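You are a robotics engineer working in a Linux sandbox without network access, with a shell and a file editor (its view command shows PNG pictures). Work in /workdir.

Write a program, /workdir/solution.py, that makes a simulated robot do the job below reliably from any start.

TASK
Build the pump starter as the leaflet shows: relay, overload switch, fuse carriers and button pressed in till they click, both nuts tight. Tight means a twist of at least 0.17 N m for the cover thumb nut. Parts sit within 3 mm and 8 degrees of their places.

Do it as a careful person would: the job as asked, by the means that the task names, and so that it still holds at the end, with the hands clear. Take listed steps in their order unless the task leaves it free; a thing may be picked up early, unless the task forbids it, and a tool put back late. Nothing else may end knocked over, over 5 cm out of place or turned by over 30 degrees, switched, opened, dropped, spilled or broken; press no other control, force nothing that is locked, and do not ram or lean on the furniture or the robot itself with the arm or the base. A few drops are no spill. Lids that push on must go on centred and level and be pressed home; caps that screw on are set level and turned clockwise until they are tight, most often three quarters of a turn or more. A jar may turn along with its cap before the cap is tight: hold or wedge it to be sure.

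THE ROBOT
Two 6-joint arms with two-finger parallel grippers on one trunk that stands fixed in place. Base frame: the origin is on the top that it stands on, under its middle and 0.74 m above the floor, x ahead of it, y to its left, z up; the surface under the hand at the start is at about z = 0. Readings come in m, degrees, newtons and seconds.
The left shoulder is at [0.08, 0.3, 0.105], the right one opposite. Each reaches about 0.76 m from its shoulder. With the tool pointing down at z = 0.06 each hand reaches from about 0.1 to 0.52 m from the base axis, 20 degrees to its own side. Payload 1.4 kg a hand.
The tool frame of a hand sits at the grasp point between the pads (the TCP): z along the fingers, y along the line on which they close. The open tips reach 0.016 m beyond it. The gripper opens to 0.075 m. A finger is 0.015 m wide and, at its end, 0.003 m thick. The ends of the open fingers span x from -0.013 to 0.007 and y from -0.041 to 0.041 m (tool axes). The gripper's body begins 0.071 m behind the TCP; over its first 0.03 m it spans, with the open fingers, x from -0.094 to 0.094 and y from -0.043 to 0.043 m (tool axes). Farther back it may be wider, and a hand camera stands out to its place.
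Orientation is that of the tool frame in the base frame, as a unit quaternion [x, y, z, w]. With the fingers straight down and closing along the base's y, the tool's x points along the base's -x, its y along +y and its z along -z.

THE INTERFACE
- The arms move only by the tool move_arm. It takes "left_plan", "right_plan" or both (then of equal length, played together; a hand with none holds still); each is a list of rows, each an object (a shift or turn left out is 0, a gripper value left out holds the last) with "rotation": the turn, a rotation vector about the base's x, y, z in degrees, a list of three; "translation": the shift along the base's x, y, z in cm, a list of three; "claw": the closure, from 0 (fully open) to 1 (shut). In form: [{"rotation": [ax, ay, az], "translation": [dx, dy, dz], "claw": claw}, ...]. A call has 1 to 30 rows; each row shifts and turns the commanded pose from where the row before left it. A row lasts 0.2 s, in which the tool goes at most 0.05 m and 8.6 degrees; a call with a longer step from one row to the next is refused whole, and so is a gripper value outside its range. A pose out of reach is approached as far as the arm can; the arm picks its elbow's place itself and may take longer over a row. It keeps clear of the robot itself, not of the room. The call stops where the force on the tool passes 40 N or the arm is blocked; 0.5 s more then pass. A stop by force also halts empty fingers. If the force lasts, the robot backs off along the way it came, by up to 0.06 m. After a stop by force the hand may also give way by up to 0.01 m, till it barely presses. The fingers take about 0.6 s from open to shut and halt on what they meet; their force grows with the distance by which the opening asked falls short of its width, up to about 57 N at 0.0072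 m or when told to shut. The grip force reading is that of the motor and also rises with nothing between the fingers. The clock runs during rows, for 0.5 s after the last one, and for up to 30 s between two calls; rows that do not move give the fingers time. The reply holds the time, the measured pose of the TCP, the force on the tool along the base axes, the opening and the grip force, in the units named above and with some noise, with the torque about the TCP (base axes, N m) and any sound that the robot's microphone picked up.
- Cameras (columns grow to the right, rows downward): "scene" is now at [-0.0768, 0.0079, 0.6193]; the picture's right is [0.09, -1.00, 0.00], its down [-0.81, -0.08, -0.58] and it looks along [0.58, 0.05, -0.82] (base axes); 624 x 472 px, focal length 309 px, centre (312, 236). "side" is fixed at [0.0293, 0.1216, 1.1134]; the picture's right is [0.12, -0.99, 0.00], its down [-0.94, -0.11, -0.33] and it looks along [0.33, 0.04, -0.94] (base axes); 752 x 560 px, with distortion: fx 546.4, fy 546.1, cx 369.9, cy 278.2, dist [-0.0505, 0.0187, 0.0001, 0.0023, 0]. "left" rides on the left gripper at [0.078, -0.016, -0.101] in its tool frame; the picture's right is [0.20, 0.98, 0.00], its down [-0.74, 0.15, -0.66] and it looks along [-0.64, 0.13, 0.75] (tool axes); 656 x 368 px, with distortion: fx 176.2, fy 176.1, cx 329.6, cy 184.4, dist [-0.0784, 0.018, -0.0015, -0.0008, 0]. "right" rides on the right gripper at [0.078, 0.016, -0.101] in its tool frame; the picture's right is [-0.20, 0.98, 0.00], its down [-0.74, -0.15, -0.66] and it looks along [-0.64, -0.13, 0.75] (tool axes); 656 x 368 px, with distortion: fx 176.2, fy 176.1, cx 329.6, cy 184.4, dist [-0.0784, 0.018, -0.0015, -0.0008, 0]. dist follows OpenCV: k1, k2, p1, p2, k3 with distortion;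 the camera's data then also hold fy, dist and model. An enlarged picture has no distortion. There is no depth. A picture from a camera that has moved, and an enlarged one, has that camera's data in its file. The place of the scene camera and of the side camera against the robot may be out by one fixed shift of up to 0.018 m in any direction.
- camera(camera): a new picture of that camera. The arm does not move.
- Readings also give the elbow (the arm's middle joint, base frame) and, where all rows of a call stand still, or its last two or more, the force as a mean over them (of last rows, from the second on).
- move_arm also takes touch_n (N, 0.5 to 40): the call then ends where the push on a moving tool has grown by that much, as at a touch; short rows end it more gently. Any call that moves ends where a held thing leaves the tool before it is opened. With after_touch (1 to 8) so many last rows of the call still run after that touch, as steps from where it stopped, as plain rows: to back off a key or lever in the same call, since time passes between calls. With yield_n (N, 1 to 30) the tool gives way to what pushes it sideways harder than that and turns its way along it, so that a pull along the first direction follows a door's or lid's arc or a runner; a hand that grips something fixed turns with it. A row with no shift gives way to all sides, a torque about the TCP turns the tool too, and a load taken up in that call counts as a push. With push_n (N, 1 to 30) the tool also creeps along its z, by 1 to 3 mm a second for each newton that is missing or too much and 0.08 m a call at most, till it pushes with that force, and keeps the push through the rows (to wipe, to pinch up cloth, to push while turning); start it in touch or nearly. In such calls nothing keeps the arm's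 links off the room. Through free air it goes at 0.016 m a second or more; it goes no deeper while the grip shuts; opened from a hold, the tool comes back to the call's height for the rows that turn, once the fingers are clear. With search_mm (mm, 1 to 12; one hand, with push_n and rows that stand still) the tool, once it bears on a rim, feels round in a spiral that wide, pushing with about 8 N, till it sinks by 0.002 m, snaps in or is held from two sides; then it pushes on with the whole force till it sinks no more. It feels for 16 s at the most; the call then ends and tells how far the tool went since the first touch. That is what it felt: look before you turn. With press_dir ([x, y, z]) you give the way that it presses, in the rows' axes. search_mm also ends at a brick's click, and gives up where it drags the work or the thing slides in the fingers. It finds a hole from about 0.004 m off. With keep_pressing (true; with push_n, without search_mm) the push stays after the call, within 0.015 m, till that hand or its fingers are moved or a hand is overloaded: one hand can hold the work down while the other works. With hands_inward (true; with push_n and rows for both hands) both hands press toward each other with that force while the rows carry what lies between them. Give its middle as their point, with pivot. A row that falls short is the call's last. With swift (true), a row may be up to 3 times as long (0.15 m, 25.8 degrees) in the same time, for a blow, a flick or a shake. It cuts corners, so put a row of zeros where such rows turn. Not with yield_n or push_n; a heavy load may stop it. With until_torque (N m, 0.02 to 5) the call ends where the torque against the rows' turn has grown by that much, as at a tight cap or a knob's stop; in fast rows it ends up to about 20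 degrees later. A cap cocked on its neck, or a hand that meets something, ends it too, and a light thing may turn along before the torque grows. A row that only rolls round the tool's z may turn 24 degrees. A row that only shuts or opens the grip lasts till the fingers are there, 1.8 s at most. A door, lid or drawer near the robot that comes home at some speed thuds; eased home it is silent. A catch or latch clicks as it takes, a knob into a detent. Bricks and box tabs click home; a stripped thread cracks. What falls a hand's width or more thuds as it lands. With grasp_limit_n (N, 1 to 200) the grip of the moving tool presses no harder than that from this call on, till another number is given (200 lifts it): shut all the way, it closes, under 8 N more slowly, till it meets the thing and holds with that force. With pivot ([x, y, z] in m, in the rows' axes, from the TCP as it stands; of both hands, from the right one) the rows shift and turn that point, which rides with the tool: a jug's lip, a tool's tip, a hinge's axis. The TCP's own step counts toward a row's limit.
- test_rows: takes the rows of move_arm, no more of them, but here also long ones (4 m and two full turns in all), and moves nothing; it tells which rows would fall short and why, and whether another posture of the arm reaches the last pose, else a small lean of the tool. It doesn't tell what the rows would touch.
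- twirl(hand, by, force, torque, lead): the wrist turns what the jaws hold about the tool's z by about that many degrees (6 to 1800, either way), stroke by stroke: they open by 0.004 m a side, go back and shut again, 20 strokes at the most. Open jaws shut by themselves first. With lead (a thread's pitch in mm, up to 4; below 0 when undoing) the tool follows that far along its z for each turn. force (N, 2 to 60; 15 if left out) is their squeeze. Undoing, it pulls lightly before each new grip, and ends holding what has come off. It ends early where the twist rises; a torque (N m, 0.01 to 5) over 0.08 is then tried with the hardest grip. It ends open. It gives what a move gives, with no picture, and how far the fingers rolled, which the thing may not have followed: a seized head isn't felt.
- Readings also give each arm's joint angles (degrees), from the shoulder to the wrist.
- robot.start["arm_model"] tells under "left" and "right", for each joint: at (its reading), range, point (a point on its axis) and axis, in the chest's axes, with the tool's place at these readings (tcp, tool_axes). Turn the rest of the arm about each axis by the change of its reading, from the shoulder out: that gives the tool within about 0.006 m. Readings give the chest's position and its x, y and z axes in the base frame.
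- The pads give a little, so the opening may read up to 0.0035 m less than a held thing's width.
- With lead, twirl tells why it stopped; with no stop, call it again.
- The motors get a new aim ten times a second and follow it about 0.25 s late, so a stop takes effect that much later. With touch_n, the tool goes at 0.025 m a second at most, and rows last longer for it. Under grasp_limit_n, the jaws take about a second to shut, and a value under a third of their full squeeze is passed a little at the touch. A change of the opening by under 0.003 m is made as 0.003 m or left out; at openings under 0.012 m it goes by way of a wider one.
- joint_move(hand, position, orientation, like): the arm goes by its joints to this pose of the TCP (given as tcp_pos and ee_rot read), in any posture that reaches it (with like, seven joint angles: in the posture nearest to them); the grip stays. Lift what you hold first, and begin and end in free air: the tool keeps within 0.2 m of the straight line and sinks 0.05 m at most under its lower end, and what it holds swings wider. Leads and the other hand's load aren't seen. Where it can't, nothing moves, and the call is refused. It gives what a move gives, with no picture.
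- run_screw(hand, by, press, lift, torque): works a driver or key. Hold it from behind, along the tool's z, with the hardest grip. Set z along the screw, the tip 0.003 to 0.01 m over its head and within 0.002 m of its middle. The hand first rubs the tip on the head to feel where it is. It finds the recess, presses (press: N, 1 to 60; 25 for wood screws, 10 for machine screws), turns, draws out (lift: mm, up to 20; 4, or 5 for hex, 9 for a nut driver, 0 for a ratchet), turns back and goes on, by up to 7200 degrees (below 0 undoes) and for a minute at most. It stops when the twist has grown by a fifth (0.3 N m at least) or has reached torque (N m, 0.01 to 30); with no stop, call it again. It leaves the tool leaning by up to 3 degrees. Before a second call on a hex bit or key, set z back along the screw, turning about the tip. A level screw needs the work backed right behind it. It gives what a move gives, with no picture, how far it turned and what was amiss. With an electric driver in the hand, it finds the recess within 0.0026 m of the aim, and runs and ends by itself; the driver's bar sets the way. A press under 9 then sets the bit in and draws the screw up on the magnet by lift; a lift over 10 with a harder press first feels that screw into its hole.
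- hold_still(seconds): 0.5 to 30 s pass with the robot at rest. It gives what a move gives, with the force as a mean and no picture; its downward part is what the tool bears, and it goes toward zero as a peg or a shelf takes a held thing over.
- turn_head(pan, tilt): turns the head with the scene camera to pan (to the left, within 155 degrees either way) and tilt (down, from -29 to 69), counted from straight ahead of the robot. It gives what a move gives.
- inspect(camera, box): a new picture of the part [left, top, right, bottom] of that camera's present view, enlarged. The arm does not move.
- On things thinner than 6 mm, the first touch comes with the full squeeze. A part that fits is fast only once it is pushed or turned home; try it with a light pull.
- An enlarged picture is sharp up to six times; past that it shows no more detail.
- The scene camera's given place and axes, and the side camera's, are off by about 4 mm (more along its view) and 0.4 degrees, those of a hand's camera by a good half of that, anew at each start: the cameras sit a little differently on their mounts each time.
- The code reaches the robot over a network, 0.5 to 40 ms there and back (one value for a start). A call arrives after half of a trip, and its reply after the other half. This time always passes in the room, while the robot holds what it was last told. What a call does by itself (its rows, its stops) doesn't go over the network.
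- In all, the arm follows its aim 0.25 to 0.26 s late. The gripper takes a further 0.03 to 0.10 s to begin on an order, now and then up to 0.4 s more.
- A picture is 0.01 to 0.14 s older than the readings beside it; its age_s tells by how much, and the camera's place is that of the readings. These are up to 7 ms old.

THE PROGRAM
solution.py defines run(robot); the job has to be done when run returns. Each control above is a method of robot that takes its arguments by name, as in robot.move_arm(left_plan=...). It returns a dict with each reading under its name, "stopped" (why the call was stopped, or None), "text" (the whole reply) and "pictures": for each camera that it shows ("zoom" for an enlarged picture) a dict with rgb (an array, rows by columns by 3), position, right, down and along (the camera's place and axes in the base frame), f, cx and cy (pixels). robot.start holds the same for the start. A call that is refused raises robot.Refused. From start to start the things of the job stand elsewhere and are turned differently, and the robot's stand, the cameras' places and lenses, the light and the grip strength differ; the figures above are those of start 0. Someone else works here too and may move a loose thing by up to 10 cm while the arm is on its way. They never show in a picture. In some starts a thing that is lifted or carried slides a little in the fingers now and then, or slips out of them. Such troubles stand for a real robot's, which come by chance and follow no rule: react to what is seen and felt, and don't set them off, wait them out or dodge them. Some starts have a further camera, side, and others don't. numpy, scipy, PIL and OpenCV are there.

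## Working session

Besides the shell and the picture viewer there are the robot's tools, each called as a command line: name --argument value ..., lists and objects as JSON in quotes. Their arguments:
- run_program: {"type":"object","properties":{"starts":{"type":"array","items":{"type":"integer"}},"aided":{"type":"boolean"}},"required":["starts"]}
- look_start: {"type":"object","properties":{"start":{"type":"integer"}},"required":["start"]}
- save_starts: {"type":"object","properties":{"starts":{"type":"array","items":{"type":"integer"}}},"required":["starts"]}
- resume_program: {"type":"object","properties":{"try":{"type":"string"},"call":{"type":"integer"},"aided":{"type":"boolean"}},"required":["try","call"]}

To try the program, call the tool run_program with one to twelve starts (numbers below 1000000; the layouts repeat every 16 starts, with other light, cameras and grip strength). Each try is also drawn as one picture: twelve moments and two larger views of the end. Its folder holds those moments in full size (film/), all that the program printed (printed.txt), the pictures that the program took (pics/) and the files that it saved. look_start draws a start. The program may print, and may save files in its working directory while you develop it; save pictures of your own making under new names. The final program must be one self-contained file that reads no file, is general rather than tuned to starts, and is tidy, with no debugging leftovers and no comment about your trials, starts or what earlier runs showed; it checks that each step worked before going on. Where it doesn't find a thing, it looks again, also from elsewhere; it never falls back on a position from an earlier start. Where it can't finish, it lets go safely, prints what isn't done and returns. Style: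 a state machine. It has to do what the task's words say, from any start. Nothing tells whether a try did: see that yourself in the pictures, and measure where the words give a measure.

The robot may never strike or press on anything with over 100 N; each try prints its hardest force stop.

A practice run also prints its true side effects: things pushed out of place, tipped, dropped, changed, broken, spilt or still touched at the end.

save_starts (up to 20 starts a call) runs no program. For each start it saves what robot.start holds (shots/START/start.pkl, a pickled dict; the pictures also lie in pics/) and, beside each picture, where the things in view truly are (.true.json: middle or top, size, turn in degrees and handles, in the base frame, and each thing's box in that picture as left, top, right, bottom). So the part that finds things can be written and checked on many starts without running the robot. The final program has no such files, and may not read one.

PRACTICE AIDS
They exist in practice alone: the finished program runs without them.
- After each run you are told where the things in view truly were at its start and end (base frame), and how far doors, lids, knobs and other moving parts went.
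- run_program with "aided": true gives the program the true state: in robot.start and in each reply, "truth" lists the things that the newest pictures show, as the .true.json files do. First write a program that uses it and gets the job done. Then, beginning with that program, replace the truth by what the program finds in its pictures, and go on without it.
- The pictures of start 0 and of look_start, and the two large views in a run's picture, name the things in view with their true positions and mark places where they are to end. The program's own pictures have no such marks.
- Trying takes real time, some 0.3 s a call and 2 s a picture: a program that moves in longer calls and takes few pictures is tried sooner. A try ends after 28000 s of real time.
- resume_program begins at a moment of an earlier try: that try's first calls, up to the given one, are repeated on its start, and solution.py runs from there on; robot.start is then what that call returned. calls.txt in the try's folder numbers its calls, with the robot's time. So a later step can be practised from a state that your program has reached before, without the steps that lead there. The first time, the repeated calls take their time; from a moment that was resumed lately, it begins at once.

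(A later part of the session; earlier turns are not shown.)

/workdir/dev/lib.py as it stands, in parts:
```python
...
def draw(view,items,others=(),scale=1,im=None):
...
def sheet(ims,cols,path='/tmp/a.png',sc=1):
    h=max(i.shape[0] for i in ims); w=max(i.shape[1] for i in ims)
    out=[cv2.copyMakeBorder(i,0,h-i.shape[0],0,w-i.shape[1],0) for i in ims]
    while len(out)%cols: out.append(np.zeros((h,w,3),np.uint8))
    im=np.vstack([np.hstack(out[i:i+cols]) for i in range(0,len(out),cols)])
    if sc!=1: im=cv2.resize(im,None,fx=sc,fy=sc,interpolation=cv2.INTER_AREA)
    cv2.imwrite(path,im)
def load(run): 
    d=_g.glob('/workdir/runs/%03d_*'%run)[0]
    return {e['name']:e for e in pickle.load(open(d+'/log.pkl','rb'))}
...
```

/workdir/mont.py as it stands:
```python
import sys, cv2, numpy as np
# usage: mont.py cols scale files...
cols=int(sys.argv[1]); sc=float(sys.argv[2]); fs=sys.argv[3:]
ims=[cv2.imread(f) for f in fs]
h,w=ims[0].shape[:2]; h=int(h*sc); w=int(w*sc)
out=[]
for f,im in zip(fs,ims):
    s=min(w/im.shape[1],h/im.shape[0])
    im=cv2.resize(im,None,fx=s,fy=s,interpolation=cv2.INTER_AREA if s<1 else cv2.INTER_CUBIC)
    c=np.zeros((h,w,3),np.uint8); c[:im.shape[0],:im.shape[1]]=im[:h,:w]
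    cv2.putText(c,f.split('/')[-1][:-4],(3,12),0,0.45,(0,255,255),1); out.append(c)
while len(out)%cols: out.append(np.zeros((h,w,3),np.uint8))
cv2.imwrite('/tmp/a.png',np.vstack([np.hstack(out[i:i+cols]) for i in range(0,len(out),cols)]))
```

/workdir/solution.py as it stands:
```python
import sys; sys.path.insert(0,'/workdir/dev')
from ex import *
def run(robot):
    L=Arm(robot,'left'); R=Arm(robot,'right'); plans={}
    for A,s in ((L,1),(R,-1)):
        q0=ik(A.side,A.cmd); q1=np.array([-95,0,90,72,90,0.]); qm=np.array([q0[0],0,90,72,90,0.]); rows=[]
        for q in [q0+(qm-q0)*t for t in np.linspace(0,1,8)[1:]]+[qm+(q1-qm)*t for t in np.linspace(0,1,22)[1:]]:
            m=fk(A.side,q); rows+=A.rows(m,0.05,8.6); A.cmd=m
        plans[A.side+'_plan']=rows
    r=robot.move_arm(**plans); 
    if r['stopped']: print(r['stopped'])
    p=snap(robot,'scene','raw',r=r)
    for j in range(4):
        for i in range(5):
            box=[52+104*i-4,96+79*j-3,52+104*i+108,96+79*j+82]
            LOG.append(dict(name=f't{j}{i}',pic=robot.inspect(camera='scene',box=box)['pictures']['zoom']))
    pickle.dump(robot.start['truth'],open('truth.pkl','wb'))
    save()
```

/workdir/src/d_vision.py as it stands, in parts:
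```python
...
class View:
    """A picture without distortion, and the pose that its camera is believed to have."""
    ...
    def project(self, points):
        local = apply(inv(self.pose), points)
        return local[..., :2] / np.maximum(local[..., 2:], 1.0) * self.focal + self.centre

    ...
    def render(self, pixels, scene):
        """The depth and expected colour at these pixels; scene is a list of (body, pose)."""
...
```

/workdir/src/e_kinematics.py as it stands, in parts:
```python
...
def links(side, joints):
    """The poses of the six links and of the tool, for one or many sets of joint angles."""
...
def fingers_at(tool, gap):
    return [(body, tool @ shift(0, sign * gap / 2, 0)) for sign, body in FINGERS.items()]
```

run_program --starts '[0,1,2,3,4,5,6,7]' --aided true

```text
start 0: the program ran to its end; ended at 7 s after 22 calls; force stops 0; side effects: none; picture: runs/008_start0/film.png
truly, at the start (base frame, m): run capacitor middle [0.505, 0.277, 0.031], turned 12.0 degrees; terminal block middle [0.397, 0.207, 0.011], turned 154.0 degrees; cable grommet middle [0.504, 0.134, 0.011], turned -146.0 degrees; cable grommet middle [0.459, 0.109, 0.011], turned 121.0 degrees; starter cover middle [0.24, -0.116, 0.032], turned -131.0 degrees; start relay middle [0.385, 0.335, 0.011], turned 153.0 degrees; overload switch middle [0.341, 0.422, 0.009], turned -15.0 degrees; fuse carrier middle [0.473, 0.224, 0.007], turned -145.0 degrees; fuse carrier middle [0.286, 0.261, 0.007], turned 115.0 degrees; cover thumb nut middle [0.394, 0.038, 0.009], turned -100.0 degrees; cover thumb nut middle [0.367, -0.025, 0.009], turned 103.0 degrees; stop button middle [0.194, 0.087, 0.008], turned 29.0 degrees; leaflet middle [0.522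, -0.148, 0.133], turned -133.0 degrees
truly, at the end (base frame, m): run capacitor middle [0.505, 0.277, 0.031], turned 12.0 degrees; terminal block middle [0.397, 0.207, 0.011], turned 154.0 degrees; cable grommet middle [0.504, 0.134, 0.011], turned -146.0 degrees; cable grommet middle [0.459, 0.109, 0.011], turned 121.0 degrees; starter cover middle [0.24, -0.116, 0.032], turned -131.0 degrees; start relay middle [0.385, 0.335, 0.011], turned 153.0 degrees; overload switch middle [0.341, 0.422, 0.009], turned -15.0 degrees; fuse carrier middle [0.473, 0.224, 0.007], turned -145.0 degrees; fuse carrier middle [0.286, 0.261, 0.007], turned 115.0 degrees; cover thumb nut middle [0.394, 0.038, 0.009], turned -100.0 degrees; cover thumb nut middle [0.367, -0.025, 0.009], turned 103.0 degrees; stop button middle [0.194, 0.087, 0.008], turned 29.0 degrees

start 1: the program ran to its end; ended at 7 s after 22 calls; force stops 0; side effects: none; picture: runs/008_start1/film.png
truly, at the start (base frame, m): run capacitor middle [0.123, 0.051, 0.031], turned 79.0 degrees; terminal block middle [0.333, 0.555, 0.011], turned -55.0 degrees; cable grommet middle [0.215, 0.358, 0.011], turned -98.0 degrees; cable grommet middle [0.182, 0.131, 0.011], turned 58.0 degrees; starter cover middle [0.339, -0.033, 0.032], turned -5.0 degrees; start relay middle [0.219, 0.236, 0.011], turned -176.0 degrees; overload switch middle [0.343, 0.281, 0.009], turned 85.0 degrees; fuse carrier middle [0.366, 0.397, 0.007], turned -96.0 degrees; fuse carrier middle [0.464, 0.397, 0.007], turned -134.0 degrees; cover thumb nut middle [0.179, -0.242, 0.009], turned 90.0 degrees; cover thumb nut middle [0.176, 0.004, 0.009], turned 47.0 degrees; stop button middle [0.194, -0.083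, 0.008], turned 98.0 degrees; leaflet middle [0.633, 0.164, 0.133], turned -90.0 degrees
truly, at the end (base frame, m): run capacitor middle [0.123, 0.051, 0.031], turned 79.0 degrees; terminal block middle [0.333, 0.555, 0.011], turned -55.0 degrees; cable grommet middle [0.215, 0.358, 0.011], turned -98.0 degrees; cable grommet middle [0.182, 0.131, 0.011], turned 58.0 degrees; starter cover middle [0.339, -0.033, 0.032], turned -5.0 degrees; start relay middle [0.219, 0.236, 0.011], turned -176.0 degrees; overload switch middle [0.343, 0.281, 0.009], turned 85.0 degrees; fuse carrier middle [0.366, 0.397, 0.007], turned -96.0 degrees; fuse carrier middle [0.464, 0.397, 0.007], turned -134.0 degrees; cover thumb nut middle [0.179, -0.242, 0.009], turned 90.0 degrees; cover thumb nut middle [0.176, 0.004, 0.009], turned 47.0 degrees; stop button middle [0.194, -0.083, 0.008], turned 98.0 degrees

start 2: the program ran to its end; ended at 7 s after 22 calls; force stops 0; side effects: none; picture: runs/008_start2/film.png
truly, at the start (base frame, m): run capacitor middle [0.386, 0.21, 0.031], turned -80.0 degrees; terminal block middle [0.204, -0.083, 0.011], turned -15.0 degrees; cable grommet middle [0.441, 0.077, 0.011], turned 28.0 degrees; cable grommet middle [0.208, 0.054, 0.011], turned 175.0 degrees; starter cover middle [0.455, -0.355, 0.032], turned -84.0 degrees; start relay middle [0.487, -0.184, 0.011], turned -109.0 degrees; overload switch middle [0.378, 0.059, 0.009], turned 50.0 degrees; fuse carrier middle [0.463, -0.078, 0.007], turned -75.0 degrees; fuse carrier middle [0.519, 0.011, 0.007], turned 109.0 degrees; cover thumb nut middle [0.237, -0.132, 0.009], turned -154.0 degrees; cover thumb nut middle [0.289, -0.392, 0.009], turned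 151.0 degrees; stop button middle [0.217, -0.316, 0.008], turned -73.0 degrees; leaflet middle [0.686, -0.077, 0.133], turned -91.0 degrees
truly, at the end (base frame, m): run capacitor middle [0.386, 0.21, 0.031], turned -80.0 degrees; terminal block middle [0.204, -0.083, 0.011], turned -15.0 degrees; cable grommet middle [0.441, 0.077, 0.011], turned 28.0 degrees; cable grommet middle [0.208, 0.054, 0.011], turned 175.0 degrees; starter cover middle [0.455, -0.355, 0.032], turned -84.0 degrees; start relay middle [0.487, -0.184, 0.011], turned -109.0 degrees; overload switch middle [0.378, 0.059, 0.009], turned 50.0 degrees; fuse carrier middle [0.463, -0.078, 0.007], turned -75.0 degrees; fuse carrier middle [0.519, 0.011, 0.007], turned 109.0 degrees; cover thumb nut middle [0.237, -0.132, 0.009], turned -154.0 degrees; cover thumb nut middle [0.289, -0.392, 0.009], turned 151.0 degrees; stop button middle [0.217, -0.316, 0.008], turned -73.0 degrees

start 3: the program ran to its end; ended at 7 s after 22 calls; force stops 0; side effects: none; picture: runs/008_start3/film.png
truly, at the start (base frame, m): run capacitor middle [0.344, 0.104, 0.031], turned 129.0 degrees; terminal block middle [0.238, 0.162, 0.011], turned 76.0 degrees; cable grommet middle [0.236, 0.067, 0.011], turned -96.0 degrees; cable grommet middle [0.423, 0.165, 0.011], turned -131.0 degrees; starter cover middle [0.283, -0.498, 0.032], turned 158.0 degrees; start relay middle [0.139, 0.243, 0.011], turned -136.0 degrees; overload switch middle [0.472, 0.103, 0.009], turned 58.0 degrees; fuse carrier middle [0.258, -0.085, 0.007], turned 130.0 degrees; fuse carrier middle [0.248, 0.291, 0.007], turned 114.0 degrees; cover thumb nut middle [0.483, -0.223, 0.009], turned -142.0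 degrees; cover thumb nut middle [0.275, -0.306, 0.009], turned 129.0 degrees; stop button middle [0.389, -0.298, 0.008], turned -119.0 degrees; leaflet middle [0.68, -0.16, 0.133], turned -93.0 degrees
truly, at the end (base frame, m): run capacitor middle [0.344, 0.104, 0.031], turned 129.0 degrees; terminal block middle [0.238, 0.162, 0.011], turned 76.0 degrees; cable grommet middle [0.236, 0.067, 0.011], turned -96.0 degrees; cable grommet middle [0.423, 0.165, 0.011], turned -131.0 degrees; starter cover middle [0.283, -0.498, 0.032], turned 158.0 degrees; start relay middle [0.139, 0.243, 0.011], turned -136.0 degrees; overload switch middle [0.472, 0.103, 0.009], turned 58.0 degrees; fuse carrier middle [0.258, -0.085, 0.007], turned 130.0 degrees; fuse carrier middle [0.248, 0.291, 0.007], turned 114.0 degrees; cover thumb nut middle [0.483, -0.223, 0.009], turned -142.0 degrees; cover thumb nut middle [0.275, -0.306, 0.009], turned 129.0 degrees; stop button middle [0.389, -0.298, 0.008], turned -119.0 degrees

start 4: the program ran to its end; ended at 8 s after 22 calls; force stops 0; side effects: none; picture: runs/008_start4/film.png
truly, at the start (base frame, m): run capacitor middle [0.127, -0.022, 0.031], turned -112.0 degrees; terminal block middle [0.393, 0.12, 0.011], turned -119.0 degrees; cable grommet middle [0.091, 0.167, 0.011], turned -133.0 degrees; cable grommet middle [0.199, -0.024, 0.011], turned 23.0 degrees; starter cover middle [0.359, -0.362, 0.032], turned 3.0 degrees; start relay middle [0.241, 0.374, 0.011], turned 36.0 degrees; overload switch middle [0.48, 0.185, 0.009], turned -15.0 degrees; fuse carrier middle [0.309, 0.299, 0.007], turned -113.0 degrees; fuse carrier middle [0.136, 0.224, 0.007], turned -90.0 degrees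; cover thumb nut middle [0.325, -0.209, 0.009], turned -43.0 degrees; cover thumb nut middle [0.164, -0.436, 0.009], turned -45.0 degrees; stop button middle [0.181, -0.381, 0.008], turned 93.0 degrees; leaflet middle [0.619, -0.081, 0.133], turned -87.0 degrees
truly, at the end (base frame, m): run capacitor middle [0.127, -0.022, 0.031], turned -112.0 degrees; terminal block middle [0.393, 0.12, 0.011], turned -119.0 degrees; cable grommet middle [0.091, 0.167, 0.011], turned -133.0 degrees; cable grommet middle [0.199, -0.024, 0.011], turned 23.0 degrees; starter cover middle [0.359, -0.362, 0.032], turned 3.0 degrees; start relay middle [0.241, 0.374, 0.011], turned 36.0 degrees; overload switch middle [0.48, 0.185, 0.009], turned -15.0 degrees; fuse carrier middle [0.309, 0.299, 0.007], turned -113.0 degrees; fuse carrier middle [0.136, 0.224, 0.007], turned -90.0 degrees; cover thumb nut middle [0.325, -0.209, 0.009], turned -43.0 degrees; cover thumb nut middle [0.164, -0.436, 0.009], turned -45.0 degrees; stop button middle [0.181, -0.381, 0.008], turned 93.0 degrees

start 5: the program ran to its end; ended at 7 s after 22 calls; force stops 0; side effects: none; picture: runs/008_start5/film.png
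truly, at the start (base frame, m): run capacitor middle [0.488, 0.137, 0.031], turned 42.0 degrees; terminal block middle [0.3, 0.438, 0.011], turned -84.0 degrees; cable grommet middle [0.405, 0.332, 0.011], turned -147.0 degrees; cable grommet middle [0.235, 0.113, 0.011], turned 37.0 degrees; starter cover middle [0.501, -0.118, 0.032], turned -154.0 degrees; start relay middle [0.215, 0.365, 0.011], turned 95.0 degrees; overload switch middle [0.155, 0.186, 0.009], turned 169.0 degrees; fuse carrier middle [0.281, 0.301, 0.007], turned -109.0 degrees; fuse carrier middle [0.349, 0.561, 0.007], turned -111.0 degrees; cover thumb nut middle [0.23, -0.098, 0.009], turned -145.0 degrees; cover thumb nut middle [0.41, 0.073, 0.009], turned -161.0 degrees; stop button middle [0.241, 0.226, 0.008], turned -94.0 degrees; leaflet middle [0.681, 0.213, 0.133], turned -91.0 degrees
truly, at the end (base frame, m): run capacitor middle [0.488, 0.137, 0.031], turned 42.0 degrees; terminal block middle [0.3, 0.438, 0.011], turned -84.0 degrees; cable grommet middle [0.405, 0.332, 0.011], turned -147.0 degrees; cable grommet middle [0.235, 0.113, 0.011], turned 37.0 degrees; starter cover middle [0.501, -0.118, 0.032], turned -154.0 degrees; start relay middle [0.215, 0.365, 0.011], turned 95.0 degrees; overload switch middle [0.155, 0.186, 0.009], turned 169.0 degrees; fuse carrier middle [0.281, 0.301, 0.007], turned -109.0 degrees; fuse carrier middle [0.349, 0.561, 0.007], turned -111.0 degrees; cover thumb nut middle [0.23, -0.098, 0.009], turned -145.0 degrees; cover thumb nut middle [0.41, 0.073, 0.009], turned -161.0 degrees; stop button middle [0.241, 0.226, 0.008], turned -94.0 degrees

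start 6: the program ran to its end; ended at 7 s after 22 calls; force stops 0; side effects: none; picture: runs/008_start6/film.png
truly, at the start (base frame, m): run capacitor middle [0.154, 0.07, 0.031], turned 52.0 degrees; terminal block middle [0.404, 0.427, 0.011], turned -51.0 degrees; cable grommet middle [0.132, 0.209, 0.011], turned 86.0 degrees; cable grommet middle [0.37, 0.145, 0.011], turned 48.0 degrees; starter cover middle [0.387, -0.026, 0.032], turned -84.0 degrees; start relay middle [0.23, 0.343, 0.011], turned -125.0 degrees; overload switch middle [0.26, 0.459, 0.009], turned 98.0 degrees; fuse carrier middle [0.353, 0.325, 0.007], turned -168.0 degrees; fuse carrier middle [0.473, 0.516, 0.007], turned 120.0 degrees; cover thumb nut middle [0.373, 0.19, 0.009], turned 115.0 degrees; cover thumb nut middle [0.16, 0.139, 0.009], turned -109.0 degrees; stop button middle [0.213, -0.189, 0.008], turned -133.0 degrees; leaflet middle [0.578, 0.229, 0.133], turned -95.0 degrees
truly, at the end (base frame, m): run capacitor middle [0.154, 0.07, 0.031], turned 52.0 degrees; terminal block middle [0.404, 0.427, 0.011], turned -51.0 degrees; cable grommet middle [0.132, 0.209, 0.011], turned 86.0 degrees; cable grommet middle [0.37, 0.145, 0.011], turned 48.0 degrees; starter cover middle [0.387, -0.026, 0.032], turned -84.0 degrees; start relay middle [0.23, 0.343, 0.011], turned -125.0 degrees; overload switch middle [0.26, 0.459, 0.009], turned 98.0 degrees; fuse carrier middle [0.353, 0.325, 0.007], turned -168.0 degrees; fuse carrier middle [0.473, 0.516, 0.007], turned 120.0 degrees; cover thumb nut middle [0.373, 0.19, 0.009], turned 115.0 degrees; cover thumb nut middle [0.16, 0.139, 0.009], turned -109.0 degrees; stop button middle [0.213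, -0.189, 0.008], turned -133.0 degrees

start 7: the program ran to its end; ended at 7 s after 22 calls; force stops 0; side effects: none; picture: runs/008_start7/film.png
truly, at the start (base frame, m): run capacitor middle [0.41, 0.034, 0.031], turned -83.0 degrees; terminal block middle [0.278, 0.013, 0.011], turned -70.0 degrees; cable grommet middle [0.194, 0.063, 0.011], turned -37.0 degrees; cable grommet middle [0.143, 0.034, 0.011], turned 77.0 degrees; starter cover middle [0.339, -0.37, 0.032], turned 145.0 degrees; start relay middle [0.498, 0.051, 0.011], turned 9.0 degrees; overload switch middle [0.488, -0.072, 0.009], turned 178.0 degrees; fuse carrier middle [0.309, 0.195, 0.007], turned -7.0 degrees; fuse carrier middle [0.326, 0.289, 0.007], turned 69.0 degrees; cover thumb nut middle [0.227, -0.052, 0.009], turned -153.0 degrees; cover thumb nut middle [0.41, -0.247, 0.009], turned 66.0 degrees; stop button middle [0.266, -0.104, 0.008], turned -103.0 degrees; leaflet middle [0.653, -0.037, 0.133], turned -89.0 degrees
truly, at the end (base frame, m): run capacitor middle [0.41, 0.034, 0.031], turned -83.0 degrees; terminal block middle [0.278, 0.013, 0.011], turned -70.0 degrees; cable grommet middle [0.194, 0.063, 0.011], turned -37.0 degrees; cable grommet middle [0.143, 0.034, 0.011], turned 77.0 degrees; starter cover middle [0.339, -0.37, 0.032], turned 145.0 degrees; start relay middle [0.498, 0.051, 0.011], turned 9.0 degrees; overload switch middle [0.488, -0.072, 0.009], turned 178.0 degrees; fuse carrier middle [0.309, 0.195, 0.007], turned -7.0 degrees; fuse carrier middle [0.326, 0.289, 0.007], turned 69.0 degrees; cover thumb nut middle [0.227, -0.052, 0.009], turned -153.0 degrees; cover thumb nut middle [0.41, -0.247, 0.009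], turned 66.0 degrees; stop button middle [0.266, -0.104, 0.008], turned -103.0 degrees
```

```bash
cd /workdir
cd dev; cat > emu.py <<'EOF'
from lib import *
class Emu:
    """offline scene camera from the 6x tiles"""
    def __init__(s,st,run=8):
        d=f'/workdir/runs/{run:03d}_start{st}'; L=pickle.load(open(d+'/log.pkl','rb')); s.raw=L[0]['pic']; s.r=L[0]['r']; s.truth=pickle.load(open(d+'/truth.pkl','rb'))
        s.start=dict(pickle.load(open(f'/workdir/shots/{st}/start.pkl','rb'))); s.start.update(s.r); s.start['pictures']=dict(s.start['pictures'],scene=s.raw)
        big=cv2.resize(s.raw['rgb'],None,fx=6,fy=6,interpolation=cv2.INTER_CUBIC); s.f=s.raw['f']*6; s.c=np.array([312,236.])*6; s.n=0
        for e in L[1:]:
            p=e['pic']; k=s.f/p['f']; M=np.array([[k,0,s.c[0]-.5-k*(p['cx']-.5)],[0,k,s.c[1]-.5-k*(p['cy']-.5)]])
            m=np.zeros(p['rgb'].shape[:2],np.uint8); m[4:-4,4:-4]=1
            w=cv2.warpAffine(m,M,big.shape[1::-1],flags=cv2.INTER_NEAREST)>0
            big[w]=cv2.warpAffine(p['rgb'],M,big.shape[1::-1],flags=cv2.INTER_CUBIC)[w]
        s.big=big
    def camera(s,camera): return {'pictures':{camera:s.raw}}
    def inspect(s,camera,box):
        s.n+=1; l,t,r,b=box; z=min(624/(r-l),472/(b-t)); k=z/6; w,h=int(round((r-l)*z)),int(round((b-t)*z))
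        src=s.big if k>0.8 else cv2.GaussianBlur(s.big,(0,0),0.4/k)
        im=cv2.warpAffine(src,np.array([[k,0,-l*z+.5*k-.5],[0,k,-t*z+.5*k-.5]]),(w,h),flags=cv2.INTER_LINEAR)
        return {'pictures':{'zoom':dict(s.raw,rgb=im,f=s.raw['f']*z,cx=(312-l)*z,cy=(236-t)*z)}}
    def zoom(s,P,z):
        u,v=View(s.raw).project(P); a,b=312/z,236/z
        return View(s.inspect('scene',[int(u-a),int(v-b),int(u+a),int(v+b)])['pictures']['zoom'])
if __name__=='__main__':
    E=[Emu(i) for i in range(8)]
    ims=[draw(View(e.raw),[]) for e in E]
    for e,im in zip(E,ims):
        v=View(e.raw); uu,vv=np.meshgrid(np.arange(0,624,3),np.arange(0,472,3)); px=np.c_[uu.ravel(),vv.ravel()].astype(float)
        sc=[(STAND,np.eye(4))]
        for side in SIGN:
            ch=links(side,np.delete(e.r[side+'_joint angles'],2)); sc+=[(b,ch[k]) for k,b in LIMBS.items()]+[(PALMS[side],ch[6])]+fingers_at(ch[6],75)
        d,c=v.render(px,sc); 
        for u,w in px[np.isfinite(d)].astype(int): im[w,u]=(0,0,255)
    sheet([ims[i] for i in (0,1,3,6)],2)
EOF
python3 emu.py
```

```text
(no output)
```

View /tmp/a.png

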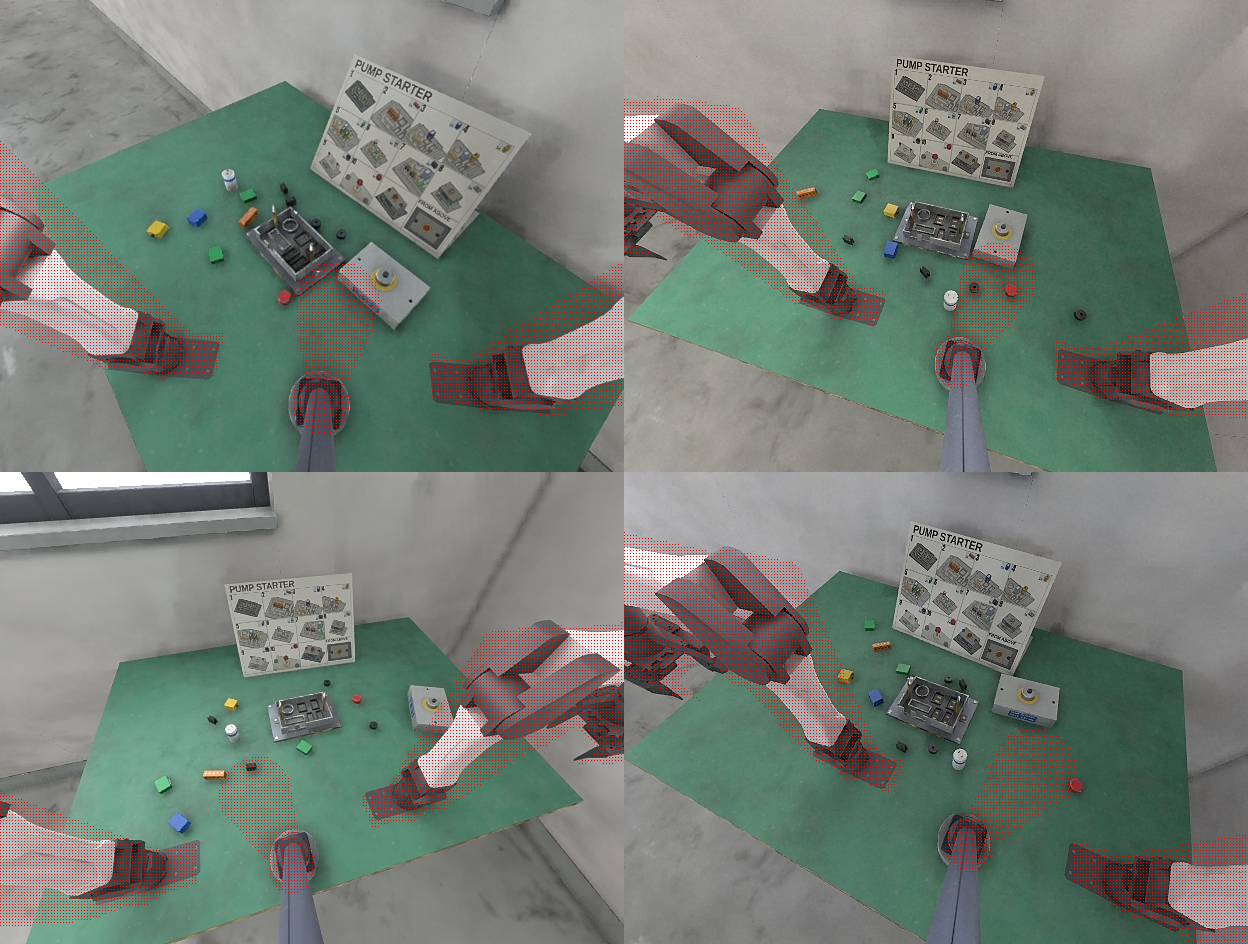

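```bash
cd /workdir; ls -la . src dev runs; wc -l src/*.py
```

```text
.:
total 44
drwxr-xr-x  8 agent agent 4096 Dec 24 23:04 .
drwxr-xr-x 22 root  root  4096 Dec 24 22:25 ..
drwxr-xr-x  3 agent agent 4096 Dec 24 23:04 dev
-rw-r--r--  1 agent agent  685 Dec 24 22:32 mont.py
drwxr-xr-x  2 agent agent 4096 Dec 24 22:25 pics
drwxr-xr-x 17 agent agent 4096 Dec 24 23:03 runs
drwxr-xr-x 18 agent agent 4096 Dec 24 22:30 shots
-rw-r--r--  1 agent agent  885 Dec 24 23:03 solution.py
drwxr-xr-x  2 agent agent 4096 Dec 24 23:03 src
drwxr-xr-x  3 agent agent 4096 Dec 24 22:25 start0

dev:
total 123384
drwxr-xr-x 3 agent agent     4096 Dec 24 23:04 .
drwxr-xr-x 8 agent agent     4096 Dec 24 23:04 ..
drwxr-xr-x 2 agent agent     4096 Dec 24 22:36 __pycache__
-rw-r--r-- 1 agent agent 60716925 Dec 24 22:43 basefit.pkl
-rw-r--r-- 1 agent agent     3042 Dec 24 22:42 basefit.py
-rw-r--r-- 1 agent agent 60715599 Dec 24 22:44 basefit2.pkl
-rw-r--r-- 1 agent agent      371 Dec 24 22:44 basefit2.py
-rw-r--r-- 1 agent agent     2209 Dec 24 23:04 emu.py
-rw-r--r-- 1 agent agent     2193 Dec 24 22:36 ex.py
-rw-r--r-- 1 agent agent     1778 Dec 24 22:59 fingfit.py
-rw-r--r-- 1 agent agent     1600 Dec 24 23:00 fingfit2.py
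-rw-r--r-- 1 agent agent     1106 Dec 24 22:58 grip0.py
-rw-r--r-- 1 agent agent     2252 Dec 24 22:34 kin.py
-rw-r--r-- 1 agent agent     1385 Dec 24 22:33 kin0.py
-rw-r--r-- 1 agent agent   368297 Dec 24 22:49 kindata.pkl
-rw-r--r-- 1 agent agent     1148 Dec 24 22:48 kinfit0.py
-rw-r--r-- 1 agent agent     2495 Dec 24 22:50 kinfit1.py
-rw-r--r-- 1 agent agent     4939 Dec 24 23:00 lib.py
-rw-r--r-- 1 agent agent      672 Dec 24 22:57 play.py
-rw-r--r-- 1 agent agent  4452514 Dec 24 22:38 stitch.pkl
-rw-r--r-- 1 agent agent     3074 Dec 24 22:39 tri.py

runs:
total 68
drwxr-xr-x 17 agent agent 4096 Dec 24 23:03 .
drwxr-xr-x  8 agent agent 4096 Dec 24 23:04 ..
drwxr-xr-x  4 agent agent 4096 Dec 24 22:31 002_start14
drwxr-xr-x  4 agent agent 4096 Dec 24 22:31 003_start14
drwxr-xr-x  4 agent agent 4096 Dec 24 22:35 004_start14
drwxr-xr-x  4 agent agent 4096 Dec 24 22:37 005_start14
drwxr-xr-x  4 agent agent 4096 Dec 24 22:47 006_start14
drwxr-xr-x  4 agent agent 4096 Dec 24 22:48 006_start30
drwxr-xr-x  4 agent agent 4096 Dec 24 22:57 007_start14
drwxr-xr-x  4 agent agent 4096 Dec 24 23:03 008_start0
drwxr-xr-x  4 agent agent 4096 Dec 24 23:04 008_start1
drwxr-xr-x  4 agent agent 4096 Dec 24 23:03 008_start2
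drwxr-xr-x  4 agent agent 4096 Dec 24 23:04 008_start3
drwxr-xr-x  4 agent agent 4096 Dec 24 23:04 008_start4
drwxr-xr-x  4 agent agent 4096 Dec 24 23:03 008_start5
drwxr-xr-x  4 agent agent 4096 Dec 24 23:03 008_start6
drwxr-xr-x  4 agent agent 4096 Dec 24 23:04 008_start7

src:
total 44
drwxr-xr-x 2 agent agent  4096 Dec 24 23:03 .
drwxr-xr-x 8 agent agent  4096 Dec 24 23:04 ..
-rw-r--r-- 1 agent agent  2905 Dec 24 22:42 a_maths.py
-rw-r--r-- 1 agent agent  4167 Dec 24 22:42 b_solids.py
-rw-r--r-- 1 agent agent  2192 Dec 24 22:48 c_models.py
-rw-r--r-- 1 agent agent 10620 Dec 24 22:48 d_vision.py
-rw-r--r-- 1 agent agent  5449 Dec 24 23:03 e_kinematics.py
   99 src/a_maths.py
   89 src/b_solids.py
   41 src/c_models.py
  207 src/d_vision.py
  110 src/e_kinematics.py
  546 total
```

```bash
cd /workdir; cat src/a_maths.py src/b_solids.py src/c_models.py
```

```text
"""Assembles the pump starter of the leaflet with two arms and their cameras.

Lengths are in millimetres and angles in degrees; a pose is a 4 x 4 matrix. Every thing is known
by a model made of convex solids, whose edges are fitted to the pictures. The arms' readings are
corrected by what the hand cameras see, and each part is measured in the fingers before it is set
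in. The class Job at the end is the state machine that goes through the leaflet.
"""
import itertools

import cv2
import numpy as np
from scipy.spatial import ConvexHull
from scipy.spatial.transform import Rotation

# --------------------------------------------------------------------------------------------
# Poses
# --------------------------------------------------------------------------------------------

X, Y, Z = np.eye(3)
inv = np.linalg.inv
norm = np.linalg.norm


def shift(x=0.0, y=0.0, z=0.0):
    pose = np.eye(4)
    pose[:3, 3] = x, y, z
    return pose


def turn(vector):
    """The pose of a turn by a rotation vector in degrees."""
    pose = np.eye(4)
    pose[:3, :3] = cv2.Rodrigues(np.radians(np.asarray(vector, float)))[0]
    return pose


def rx(angle):
    return turn(X * angle)


def ry(angle):
    return turn(Y * angle)


def rz(angle):
    return turn(Z * angle)


def frame(x_axis, y_axis, z_axis, origin):
    pose = np.eye(4)
    pose[:3] = np.column_stack([x_axis, y_axis, z_axis, origin])
    return pose


def apply(pose, points):
    return np.asarray(points, float) @ pose[:3, :3].T + pose[:3, 3]


def turn_between(start, goal):
    """The rotation vector that takes one pose's axes to the other's."""
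    return np.degrees(Rotation.from_matrix(goal[:3, :3] @ start[:3, :3].T).as_rotvec())


def blend(start, goal, share):
    pose = turn(turn_between(start, goal) * share) @ start
    pose[:3, 3] = start[:3, 3] + share * (goal[:3, 3] - start[:3, 3])
    return pose


def heading(vector):
    return float(np.degrees(np.arctan2(vector[1], vector[0])))


def angle_between(a, b):
    return float(np.degrees(np.arctan2(norm(np.cross(a, b)), np.dot(a, b))))


def freedoms(pose, shifts=(0, 0, 0), turns=(0, 0, 0)):
    """Twists along and about a pose's axes, each as large as the doubt about it."""
    twists = [np.r_[0, 0, 0, pose[:3, i] * size] for i, size in enumerate(shifts) if size]
    for i, size in enumerate(turns):
        if size:
            axis = pose[:3, i] * np.radians(size)
            twists.append(np.r_[axis, np.cross(pose[:3, 3], axis)])
    return twists


def screw(twist):
    """The pose that a twist (radians, mm) leads to."""
    angle = norm(twist[:3])
    pose = turn(np.degrees(twist[:3]))
    pose[:3, 3] = twist[3:]
    if angle > 1e-9:
        once = np.cross(twist[:3], twist[3:])
        pose[:3, 3] += (1 - np.cos(angle)) / angle ** 2 * once
        pose[:3, 3] += (angle - np.sin(angle)) / angle ** 3 * np.cross(twist[:3], once)
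    return pose


# --------------------------------------------------------------------------------------------
# Models: bodies made of convex solids
# --------------------------------------------------------------------------------------------


class Solid:
    """A convex piece of one colour. One without a colour only hides what lies behind it."""

    def __init__(self, points, colour=None, traced=True):
        self.points = np.asarray(points, float)
        self.colour = None if colour is None else np.array(colour, float)
        hull = ConvexHull(self.points)
        _, first, face = np.unique(hull.equations.round(4) + 0.0, axis=0,
                                   return_index=True, return_inverse=True)
        self.planes = hull.equations[first]
        self.edges = []
        if traced and colour is not None:
            for i, neighbours in enumerate(hull.neighbors):
                for k, j in enumerate(neighbours):
                    if i < j and face[i] != face[j]:
                        self.edges.append((*np.delete(hull.simplices[i], k), face[i], face[j]))

    def entry(self, origin, rays):
        """How far along each ray the solid begins (infinity for a miss), and the face there."""
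        slope = rays @ self.planes[:, :3].T
        slope[np.abs(slope) < 1e-12] = 1e-12
        reach = -(self.planes[:, :3] @ origin + self.planes[:, 3]) / slope
        entering = np.where(slope < 0, reach, -np.inf)
        face = entering.argmax(1)
        near = entering[np.arange(len(rays)), face]
        far = np.where(slope > 0, reach, np.inf).min(1)
        return np.where((near < far) & (near > 0), near, np.inf), face


class Body:
    """A rigid set of solids, with sample points along the edges that a picture may show."""

    def __init__(self, solids, spacing=1.0):
        self.solids = solids
        self.points = np.vstack([s.points for s in solids])
        self.starts = np.cumsum([0] + [len(s.points) for s in solids])
        rows = []
        for solid, start in zip(solids, self.starts):
            for a, b, left, right in solid.edges:
                length = norm(solid.points[a] - solid.points[b])
                count = int(round(length / spacing + 0.1))
                rows += [(start + a, start + b, (k + 0.5) / count, *solid.planes[left, :3],
                          *solid.planes[right, :3]) for k in range(count)]
        rows = np.array(rows).reshape(-1, 9)
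        self.ends, self.share = rows[:, :2].astype(int), rows[:, 2:3]
        self.tangents = self.points[self.ends[:, 1]] - self.points[self.ends[:, 0]]
        self.samples = self.points[self.ends[:, 0]] + self.share * self.tangents
        self.tangents /= norm(self.tangents, axis=1, keepdims=True)
        self.faces = rows[:, 3:6], rows[:, 6:9]


def block(xs, ys, zs, colour=None, bevel=0.0, traced=True):
    """A box between the given bounds, with all edges bevelled."""
    corners = np.array(list(itertools.product(xs, ys, zs)), float)
    if bevel:
        inward = np.sign(corners.mean(0) - corners) * bevel
        corners = np.vstack([corners + inward * (1 - axis) for axis in (X, Y, Z)])
    return Solid(corners, colour, traced)


def lathe(profile, colour=None, at=(0, 0), sides=24, traced=True):
    """A convex turned piece from (radius, height) pairs."""
    angles = np.arange(sides) * 2 * np.pi / sides
    return Solid([(at[0] + r * np.cos(a), at[1] + r * np.sin(a), z)
                  for r, z in profile for a in angles], colour, traced)


def rim(outline, profile, colour):
    """A wall round an opening; outline(grow) gives its corners, profile (grow, height) pairs."""
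    rings = [np.c_[outline(grow), np.full(len(outline(grow)), z)] for grow, z in profile]
    return [Solid([ring[j] for ring in rings for j in (i - 1, i)], colour)
            for i in range(len(rings[0]))]


def oblong(x, y, half_x, half_y):
    signs = np.array([(-1, -1), (1, -1), (1, 1), (-1, 1)])
    return lambda grow: (x, y) + signs * (half_x + grow, half_y + grow)


def circle(x, y, radius, sides=24):
    angles = np.arange(sides) * 2 * np.pi / sides
    return lambda grow: (x, y) + (radius + grow) * np.c_[np.cos(angles), np.sin(angles)]


GREY, FLOOR_GREY, DARK, BLACK = (175, 178, 180), (125, 126, 128), (62, 62, 68), (42, 42, 46)
STEEL, GOLD, BRASS, WHITE = (135, 140, 160), (235, 195, 90), (215, 175, 75), (220, 220, 222)
BLUE, YELLOW, GREEN = (45, 90, 200), (215, 175, 40), (60, 180, 90)
ORANGE, RED = (235, 125, 45), (205, 50, 55)

# The housing's frame: origin on the mat under its middle, x to the right, y to the back.
FLOOR, WALL_TOP, NOTCH_FLOOR, STUD_TOP = 13.0, 41.0, 21.0, 97.0
STUDS, NOTCHES, FRONT_WALL = (-67.0, 67.0), (-48.0, -14.0), -51.5


def housing_body():
    solids = [block((-104.5, 104.5), (-69.7, 69.7), (0, 8), STEEL),
              block((-77, 77), (-52, 52), (8, FLOOR), FLOOR_GREY, traced=False),
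              block((-78, 78), (49.9, 53), (6, WALL_TOP), GREY, 0.4),
              block((-78, 78), (-53, -49.9), (6, NOTCH_FLOOR), GREY, 0.4)]
    for span in ((-78, -58.2), (-37.8, -24.2), (-3.8, 78)):
        solids.append(block(span, (-53, -49.9), (NOTCH_FLOOR - 2, WALL_TOP), GREY, 0.4))
    for side, stud in zip((-1, 1), STUDS):
        solids += [block((side * 74.9, side * 78), (-53, 53), (6, WALL_TOP), GREY, 0.4),
                   lathe([(3.55, 12), (3.55, 75.5)], BRASS, (stud, 0), 16),
                   lathe([(2.4, 75), (2.4, STUD_TOP - 2), (1, STUD_TOP)], WHITE, (stud, 0), 16),
                   block((side * 78, side * 95), (-11, 11), (8, 14))]
        solids += [lathe([(6, 8), (6, 12)], None, (side * 96, y), 8) for y in (-61.5, 61.5)]

    def wall(thickness, top):
        return [(0, FLOOR), (0, top - 1), (1, top), (thickness, top), (thickness, FLOOR)]

    for x, y, half_x, half_y, pitch in ((2, 26, 11.5, 14.45, 7), (44, 27, 9.5, 16.45, 8),
                                        (18, -23, 7.5, 18.45, 9), (48, -23, 7.5, 18.45, 9)):
        solids += rim(oblong(x, y, half_x, half_y), wall(2.8, 22), DARK)
        half = half_x / 2 - 0.2
        solids += [block((x - half, x + half), (v - 2, v + 2), (12, FLOOR + 0.2), GOLD)
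                   for v in (y - pitch, y + pitch)]
    solids += rim(oblong(-31, -17, 27.35, 8.35), wall(3.1, 21), GREY)
    solids += rim(circle(-44, 25, 15.35), wall(3.1, 27), GREY)
    return Body(solids, 2.0)


HOUSING = housing_body()
```

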